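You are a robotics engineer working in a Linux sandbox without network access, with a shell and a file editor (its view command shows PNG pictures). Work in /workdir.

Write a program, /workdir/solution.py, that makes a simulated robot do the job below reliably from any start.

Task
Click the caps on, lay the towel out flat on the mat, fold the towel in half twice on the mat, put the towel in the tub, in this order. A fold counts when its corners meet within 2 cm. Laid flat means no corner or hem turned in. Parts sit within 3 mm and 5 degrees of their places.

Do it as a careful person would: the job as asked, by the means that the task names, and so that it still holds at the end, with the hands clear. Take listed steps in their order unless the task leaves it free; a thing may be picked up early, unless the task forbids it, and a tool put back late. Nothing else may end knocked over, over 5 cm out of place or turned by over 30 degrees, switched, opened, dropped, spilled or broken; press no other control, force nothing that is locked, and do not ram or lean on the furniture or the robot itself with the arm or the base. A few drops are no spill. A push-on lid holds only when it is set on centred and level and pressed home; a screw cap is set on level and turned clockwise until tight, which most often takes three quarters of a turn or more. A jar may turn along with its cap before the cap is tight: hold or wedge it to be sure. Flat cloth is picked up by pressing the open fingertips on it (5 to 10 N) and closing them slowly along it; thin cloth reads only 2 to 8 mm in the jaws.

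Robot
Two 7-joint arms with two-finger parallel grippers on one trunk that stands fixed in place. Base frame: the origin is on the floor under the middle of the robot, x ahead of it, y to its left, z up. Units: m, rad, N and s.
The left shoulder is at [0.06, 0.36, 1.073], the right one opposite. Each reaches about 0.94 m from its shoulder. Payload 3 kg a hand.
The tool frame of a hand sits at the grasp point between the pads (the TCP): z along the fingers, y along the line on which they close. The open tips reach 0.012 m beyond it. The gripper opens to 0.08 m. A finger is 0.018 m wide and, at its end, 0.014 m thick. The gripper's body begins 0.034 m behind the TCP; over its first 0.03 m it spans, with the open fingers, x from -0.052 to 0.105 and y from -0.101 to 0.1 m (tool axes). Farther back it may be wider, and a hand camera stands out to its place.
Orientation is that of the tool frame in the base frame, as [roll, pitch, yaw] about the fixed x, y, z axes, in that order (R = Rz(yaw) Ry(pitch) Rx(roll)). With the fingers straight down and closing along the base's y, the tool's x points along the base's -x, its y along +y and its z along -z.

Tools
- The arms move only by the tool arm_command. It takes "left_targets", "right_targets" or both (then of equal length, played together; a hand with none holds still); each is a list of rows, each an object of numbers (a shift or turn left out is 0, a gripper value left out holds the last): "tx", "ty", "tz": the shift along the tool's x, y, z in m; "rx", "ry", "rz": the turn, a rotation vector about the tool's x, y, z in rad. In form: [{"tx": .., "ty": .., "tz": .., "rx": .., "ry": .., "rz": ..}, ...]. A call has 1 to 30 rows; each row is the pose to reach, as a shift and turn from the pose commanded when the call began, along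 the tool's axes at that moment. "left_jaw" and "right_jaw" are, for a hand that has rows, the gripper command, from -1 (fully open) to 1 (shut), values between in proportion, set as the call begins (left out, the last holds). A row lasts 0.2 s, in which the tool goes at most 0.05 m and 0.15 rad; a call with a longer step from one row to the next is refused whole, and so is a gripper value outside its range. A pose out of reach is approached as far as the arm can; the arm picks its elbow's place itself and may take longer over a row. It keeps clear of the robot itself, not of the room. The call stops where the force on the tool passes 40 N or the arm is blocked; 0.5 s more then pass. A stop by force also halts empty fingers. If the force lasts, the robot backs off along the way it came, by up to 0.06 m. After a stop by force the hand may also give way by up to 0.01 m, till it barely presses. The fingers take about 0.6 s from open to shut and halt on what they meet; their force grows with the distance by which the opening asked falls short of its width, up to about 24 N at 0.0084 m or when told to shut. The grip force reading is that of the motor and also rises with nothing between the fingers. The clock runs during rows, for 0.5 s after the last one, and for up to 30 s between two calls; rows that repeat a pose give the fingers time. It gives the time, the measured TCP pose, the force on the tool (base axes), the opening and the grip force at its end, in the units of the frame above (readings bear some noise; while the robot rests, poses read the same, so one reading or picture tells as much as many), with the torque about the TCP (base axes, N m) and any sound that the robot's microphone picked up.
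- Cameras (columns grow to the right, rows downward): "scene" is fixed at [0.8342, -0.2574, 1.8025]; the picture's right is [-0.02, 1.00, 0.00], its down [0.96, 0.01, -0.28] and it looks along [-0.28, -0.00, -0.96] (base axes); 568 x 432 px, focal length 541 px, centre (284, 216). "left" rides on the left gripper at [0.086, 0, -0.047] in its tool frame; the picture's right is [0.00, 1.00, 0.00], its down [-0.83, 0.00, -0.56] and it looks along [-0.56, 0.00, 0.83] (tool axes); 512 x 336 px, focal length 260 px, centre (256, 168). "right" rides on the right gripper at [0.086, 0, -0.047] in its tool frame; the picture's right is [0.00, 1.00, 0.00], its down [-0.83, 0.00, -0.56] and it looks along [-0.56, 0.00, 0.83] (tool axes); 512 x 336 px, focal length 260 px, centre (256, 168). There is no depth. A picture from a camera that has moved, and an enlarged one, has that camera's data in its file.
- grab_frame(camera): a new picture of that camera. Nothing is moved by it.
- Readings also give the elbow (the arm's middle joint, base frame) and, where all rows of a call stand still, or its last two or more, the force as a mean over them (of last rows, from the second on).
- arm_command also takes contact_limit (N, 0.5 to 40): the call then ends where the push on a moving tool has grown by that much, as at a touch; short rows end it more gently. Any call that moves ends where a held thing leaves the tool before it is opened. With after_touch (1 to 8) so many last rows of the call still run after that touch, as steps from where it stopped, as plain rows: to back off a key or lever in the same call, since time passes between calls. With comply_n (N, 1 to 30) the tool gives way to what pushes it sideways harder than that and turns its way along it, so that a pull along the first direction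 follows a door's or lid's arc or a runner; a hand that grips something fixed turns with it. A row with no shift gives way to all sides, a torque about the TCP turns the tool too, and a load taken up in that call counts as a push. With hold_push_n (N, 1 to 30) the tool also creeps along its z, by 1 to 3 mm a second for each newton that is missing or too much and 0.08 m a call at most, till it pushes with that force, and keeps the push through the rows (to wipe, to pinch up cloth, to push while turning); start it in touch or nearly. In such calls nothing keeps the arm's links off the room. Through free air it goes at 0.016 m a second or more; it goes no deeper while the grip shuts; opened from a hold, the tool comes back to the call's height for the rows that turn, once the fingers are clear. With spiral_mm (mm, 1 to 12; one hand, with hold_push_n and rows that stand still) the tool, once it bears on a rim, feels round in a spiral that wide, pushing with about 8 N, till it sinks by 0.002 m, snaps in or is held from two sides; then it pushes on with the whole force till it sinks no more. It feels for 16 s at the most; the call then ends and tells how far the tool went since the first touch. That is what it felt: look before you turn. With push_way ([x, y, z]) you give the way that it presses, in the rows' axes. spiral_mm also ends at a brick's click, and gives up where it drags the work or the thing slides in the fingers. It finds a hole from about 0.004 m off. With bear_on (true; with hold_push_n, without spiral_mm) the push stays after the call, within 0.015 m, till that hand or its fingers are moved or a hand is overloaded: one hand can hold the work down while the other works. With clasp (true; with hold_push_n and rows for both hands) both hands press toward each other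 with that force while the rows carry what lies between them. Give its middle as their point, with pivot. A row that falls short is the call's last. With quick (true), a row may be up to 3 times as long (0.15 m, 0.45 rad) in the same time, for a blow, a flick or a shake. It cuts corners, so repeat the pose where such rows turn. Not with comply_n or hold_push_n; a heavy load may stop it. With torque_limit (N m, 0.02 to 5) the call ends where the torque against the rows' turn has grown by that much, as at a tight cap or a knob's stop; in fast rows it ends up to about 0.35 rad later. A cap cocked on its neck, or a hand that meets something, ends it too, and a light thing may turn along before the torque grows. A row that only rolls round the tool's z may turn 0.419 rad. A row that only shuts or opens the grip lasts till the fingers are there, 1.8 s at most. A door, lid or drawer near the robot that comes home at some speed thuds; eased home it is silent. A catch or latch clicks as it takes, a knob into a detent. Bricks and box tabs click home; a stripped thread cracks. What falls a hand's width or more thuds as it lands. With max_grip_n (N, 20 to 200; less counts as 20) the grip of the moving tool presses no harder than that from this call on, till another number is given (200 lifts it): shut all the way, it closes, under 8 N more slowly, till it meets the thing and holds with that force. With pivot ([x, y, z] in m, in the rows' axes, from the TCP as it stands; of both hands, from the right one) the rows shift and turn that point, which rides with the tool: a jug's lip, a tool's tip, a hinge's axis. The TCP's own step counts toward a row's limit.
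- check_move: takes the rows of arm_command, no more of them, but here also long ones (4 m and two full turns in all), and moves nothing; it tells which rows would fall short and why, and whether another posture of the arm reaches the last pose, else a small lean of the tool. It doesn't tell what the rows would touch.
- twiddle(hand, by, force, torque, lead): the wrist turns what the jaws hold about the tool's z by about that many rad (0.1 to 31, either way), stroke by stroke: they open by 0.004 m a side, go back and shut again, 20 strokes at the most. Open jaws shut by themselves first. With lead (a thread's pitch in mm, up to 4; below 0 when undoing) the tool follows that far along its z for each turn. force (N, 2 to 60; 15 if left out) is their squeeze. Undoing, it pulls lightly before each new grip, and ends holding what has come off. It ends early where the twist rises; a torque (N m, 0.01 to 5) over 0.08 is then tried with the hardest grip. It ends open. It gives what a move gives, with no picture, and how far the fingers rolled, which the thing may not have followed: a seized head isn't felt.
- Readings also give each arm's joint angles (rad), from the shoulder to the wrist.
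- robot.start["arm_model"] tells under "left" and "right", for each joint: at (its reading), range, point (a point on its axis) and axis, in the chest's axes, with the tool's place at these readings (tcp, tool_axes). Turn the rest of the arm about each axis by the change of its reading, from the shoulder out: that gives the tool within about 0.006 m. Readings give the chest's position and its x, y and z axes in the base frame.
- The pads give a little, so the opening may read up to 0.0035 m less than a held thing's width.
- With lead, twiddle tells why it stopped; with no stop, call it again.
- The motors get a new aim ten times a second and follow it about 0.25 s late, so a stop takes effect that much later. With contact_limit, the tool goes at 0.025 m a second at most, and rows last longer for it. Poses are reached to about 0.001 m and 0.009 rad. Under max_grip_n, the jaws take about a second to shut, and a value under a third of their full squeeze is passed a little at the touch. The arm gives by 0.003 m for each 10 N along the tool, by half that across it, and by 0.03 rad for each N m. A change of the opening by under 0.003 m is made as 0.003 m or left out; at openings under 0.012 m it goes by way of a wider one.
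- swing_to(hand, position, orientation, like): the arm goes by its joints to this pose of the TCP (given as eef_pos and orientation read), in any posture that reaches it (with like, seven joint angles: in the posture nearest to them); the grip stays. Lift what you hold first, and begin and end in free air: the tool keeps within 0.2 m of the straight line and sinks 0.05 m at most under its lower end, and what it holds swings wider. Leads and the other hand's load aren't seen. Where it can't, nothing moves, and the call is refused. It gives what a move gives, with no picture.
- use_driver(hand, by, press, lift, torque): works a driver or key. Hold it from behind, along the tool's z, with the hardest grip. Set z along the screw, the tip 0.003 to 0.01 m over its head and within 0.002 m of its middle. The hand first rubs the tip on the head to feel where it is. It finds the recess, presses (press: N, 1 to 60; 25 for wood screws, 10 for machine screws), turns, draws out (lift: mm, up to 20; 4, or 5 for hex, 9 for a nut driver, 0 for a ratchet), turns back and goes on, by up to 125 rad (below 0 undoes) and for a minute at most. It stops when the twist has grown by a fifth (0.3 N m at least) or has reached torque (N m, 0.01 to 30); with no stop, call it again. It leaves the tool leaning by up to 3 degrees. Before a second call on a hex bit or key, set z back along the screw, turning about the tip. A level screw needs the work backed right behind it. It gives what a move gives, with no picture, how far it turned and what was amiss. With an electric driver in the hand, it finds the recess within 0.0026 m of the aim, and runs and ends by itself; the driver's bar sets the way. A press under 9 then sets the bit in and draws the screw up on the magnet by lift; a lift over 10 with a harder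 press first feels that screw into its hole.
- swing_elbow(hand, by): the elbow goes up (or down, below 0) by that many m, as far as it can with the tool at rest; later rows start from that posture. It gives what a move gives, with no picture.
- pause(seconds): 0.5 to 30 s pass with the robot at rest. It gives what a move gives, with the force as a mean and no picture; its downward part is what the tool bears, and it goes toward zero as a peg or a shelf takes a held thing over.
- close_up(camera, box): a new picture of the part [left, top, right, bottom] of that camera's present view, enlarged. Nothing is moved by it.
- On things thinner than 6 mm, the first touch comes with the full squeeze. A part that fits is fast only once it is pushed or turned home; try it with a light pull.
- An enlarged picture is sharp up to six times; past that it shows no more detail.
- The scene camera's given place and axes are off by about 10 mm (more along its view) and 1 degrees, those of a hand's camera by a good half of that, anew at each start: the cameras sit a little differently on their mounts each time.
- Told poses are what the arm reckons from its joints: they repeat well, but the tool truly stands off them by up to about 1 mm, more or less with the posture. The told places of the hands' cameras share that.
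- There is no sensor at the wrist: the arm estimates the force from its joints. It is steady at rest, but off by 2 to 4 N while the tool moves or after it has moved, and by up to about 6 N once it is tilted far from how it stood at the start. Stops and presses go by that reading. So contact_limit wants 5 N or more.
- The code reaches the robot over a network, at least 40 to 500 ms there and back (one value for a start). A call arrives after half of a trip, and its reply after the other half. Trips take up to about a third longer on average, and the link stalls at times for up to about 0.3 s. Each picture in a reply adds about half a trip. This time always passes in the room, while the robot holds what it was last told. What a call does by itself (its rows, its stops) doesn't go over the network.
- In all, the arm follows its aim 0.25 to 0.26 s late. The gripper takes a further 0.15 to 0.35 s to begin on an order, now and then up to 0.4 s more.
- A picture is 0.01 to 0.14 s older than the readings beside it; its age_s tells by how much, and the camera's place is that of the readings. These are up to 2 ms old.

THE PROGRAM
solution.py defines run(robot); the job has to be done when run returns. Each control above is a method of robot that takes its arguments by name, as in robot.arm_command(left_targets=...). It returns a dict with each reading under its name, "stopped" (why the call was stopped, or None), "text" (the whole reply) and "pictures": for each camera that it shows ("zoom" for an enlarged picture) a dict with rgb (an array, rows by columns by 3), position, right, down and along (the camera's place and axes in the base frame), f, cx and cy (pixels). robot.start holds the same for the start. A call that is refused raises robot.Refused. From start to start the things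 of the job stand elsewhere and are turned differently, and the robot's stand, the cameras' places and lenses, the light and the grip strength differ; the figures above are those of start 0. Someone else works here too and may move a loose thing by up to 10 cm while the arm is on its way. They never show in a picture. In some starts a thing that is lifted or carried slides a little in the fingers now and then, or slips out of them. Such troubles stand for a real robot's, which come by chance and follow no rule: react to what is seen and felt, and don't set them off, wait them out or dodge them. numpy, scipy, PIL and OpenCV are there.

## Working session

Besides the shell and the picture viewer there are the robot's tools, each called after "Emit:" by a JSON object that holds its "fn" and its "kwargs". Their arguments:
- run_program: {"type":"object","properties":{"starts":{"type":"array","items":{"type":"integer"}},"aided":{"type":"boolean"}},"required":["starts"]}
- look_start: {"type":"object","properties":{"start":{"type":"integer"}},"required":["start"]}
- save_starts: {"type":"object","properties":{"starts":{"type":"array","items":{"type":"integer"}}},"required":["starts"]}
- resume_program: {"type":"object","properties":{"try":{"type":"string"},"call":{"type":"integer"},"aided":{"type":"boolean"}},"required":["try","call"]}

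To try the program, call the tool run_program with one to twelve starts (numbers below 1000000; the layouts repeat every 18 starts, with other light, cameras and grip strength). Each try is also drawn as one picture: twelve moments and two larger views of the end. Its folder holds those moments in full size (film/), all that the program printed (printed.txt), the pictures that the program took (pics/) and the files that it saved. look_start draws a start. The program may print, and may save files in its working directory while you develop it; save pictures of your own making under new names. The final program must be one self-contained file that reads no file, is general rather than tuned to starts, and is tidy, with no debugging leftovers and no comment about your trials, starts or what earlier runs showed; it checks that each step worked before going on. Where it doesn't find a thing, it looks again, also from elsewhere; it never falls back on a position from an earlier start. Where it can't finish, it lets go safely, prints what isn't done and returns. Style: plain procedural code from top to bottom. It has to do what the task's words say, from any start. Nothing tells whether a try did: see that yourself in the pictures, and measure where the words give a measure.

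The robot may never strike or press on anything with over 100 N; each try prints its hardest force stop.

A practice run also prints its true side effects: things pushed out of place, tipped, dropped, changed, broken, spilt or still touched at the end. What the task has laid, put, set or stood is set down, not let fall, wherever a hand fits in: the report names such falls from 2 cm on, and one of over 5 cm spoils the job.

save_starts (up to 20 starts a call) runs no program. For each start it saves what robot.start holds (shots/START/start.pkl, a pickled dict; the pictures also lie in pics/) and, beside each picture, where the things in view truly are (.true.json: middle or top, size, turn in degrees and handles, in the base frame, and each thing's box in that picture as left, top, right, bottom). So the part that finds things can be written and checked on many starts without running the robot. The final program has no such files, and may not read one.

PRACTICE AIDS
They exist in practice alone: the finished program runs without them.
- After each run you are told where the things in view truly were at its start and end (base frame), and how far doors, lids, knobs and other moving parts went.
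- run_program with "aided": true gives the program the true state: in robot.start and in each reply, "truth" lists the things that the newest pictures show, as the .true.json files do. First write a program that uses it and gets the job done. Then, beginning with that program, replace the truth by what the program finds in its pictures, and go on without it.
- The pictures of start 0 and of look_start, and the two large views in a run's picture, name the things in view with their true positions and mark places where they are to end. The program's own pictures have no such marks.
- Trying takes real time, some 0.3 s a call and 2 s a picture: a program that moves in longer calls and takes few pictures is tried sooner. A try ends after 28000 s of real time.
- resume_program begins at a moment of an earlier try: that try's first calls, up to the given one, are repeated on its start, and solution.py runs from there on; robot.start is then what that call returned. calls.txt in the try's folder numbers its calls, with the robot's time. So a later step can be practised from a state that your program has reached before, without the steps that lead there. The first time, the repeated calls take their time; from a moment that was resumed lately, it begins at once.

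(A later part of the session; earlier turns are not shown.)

View /workdir/pics/m.png

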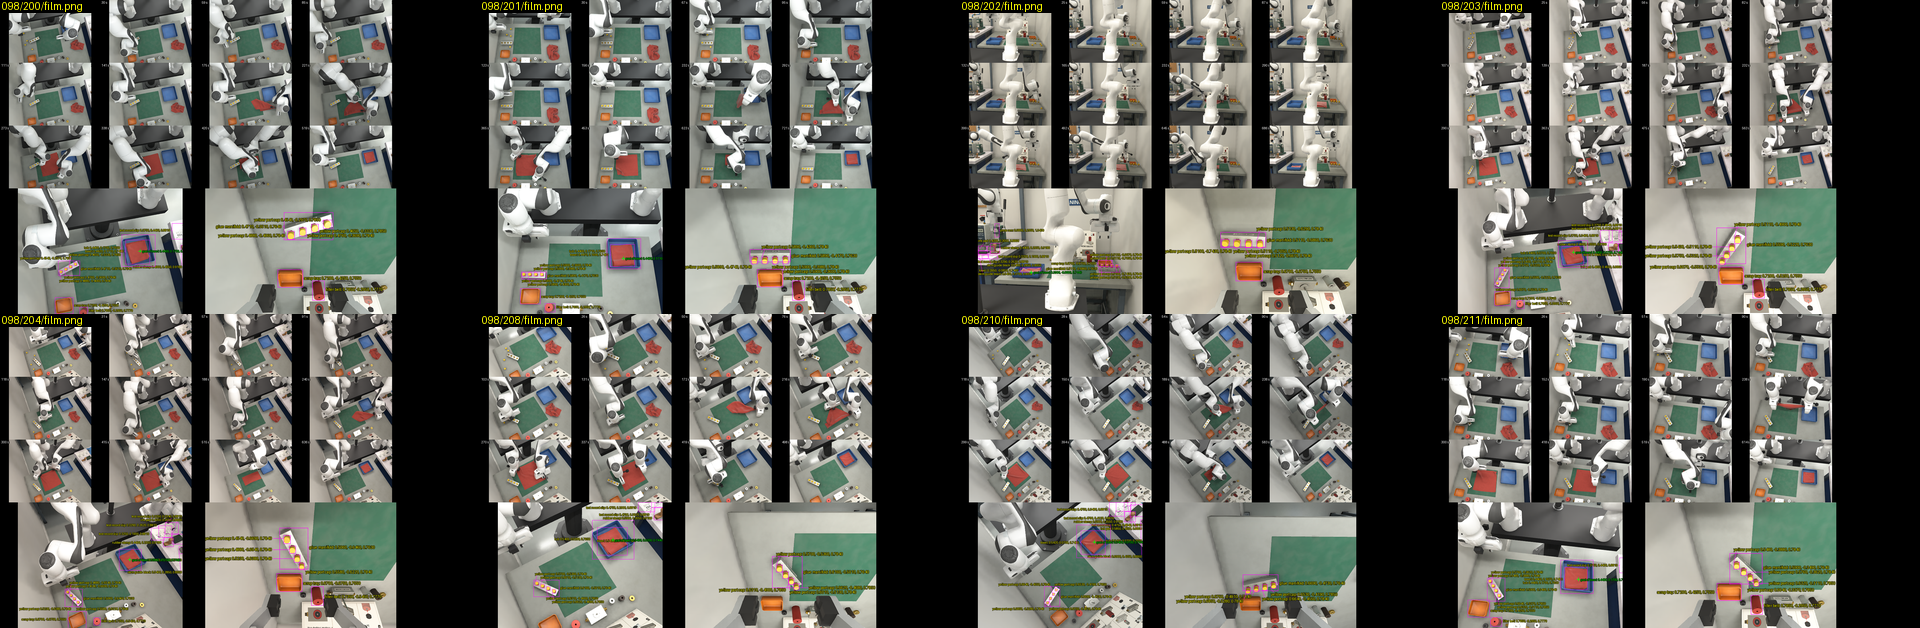

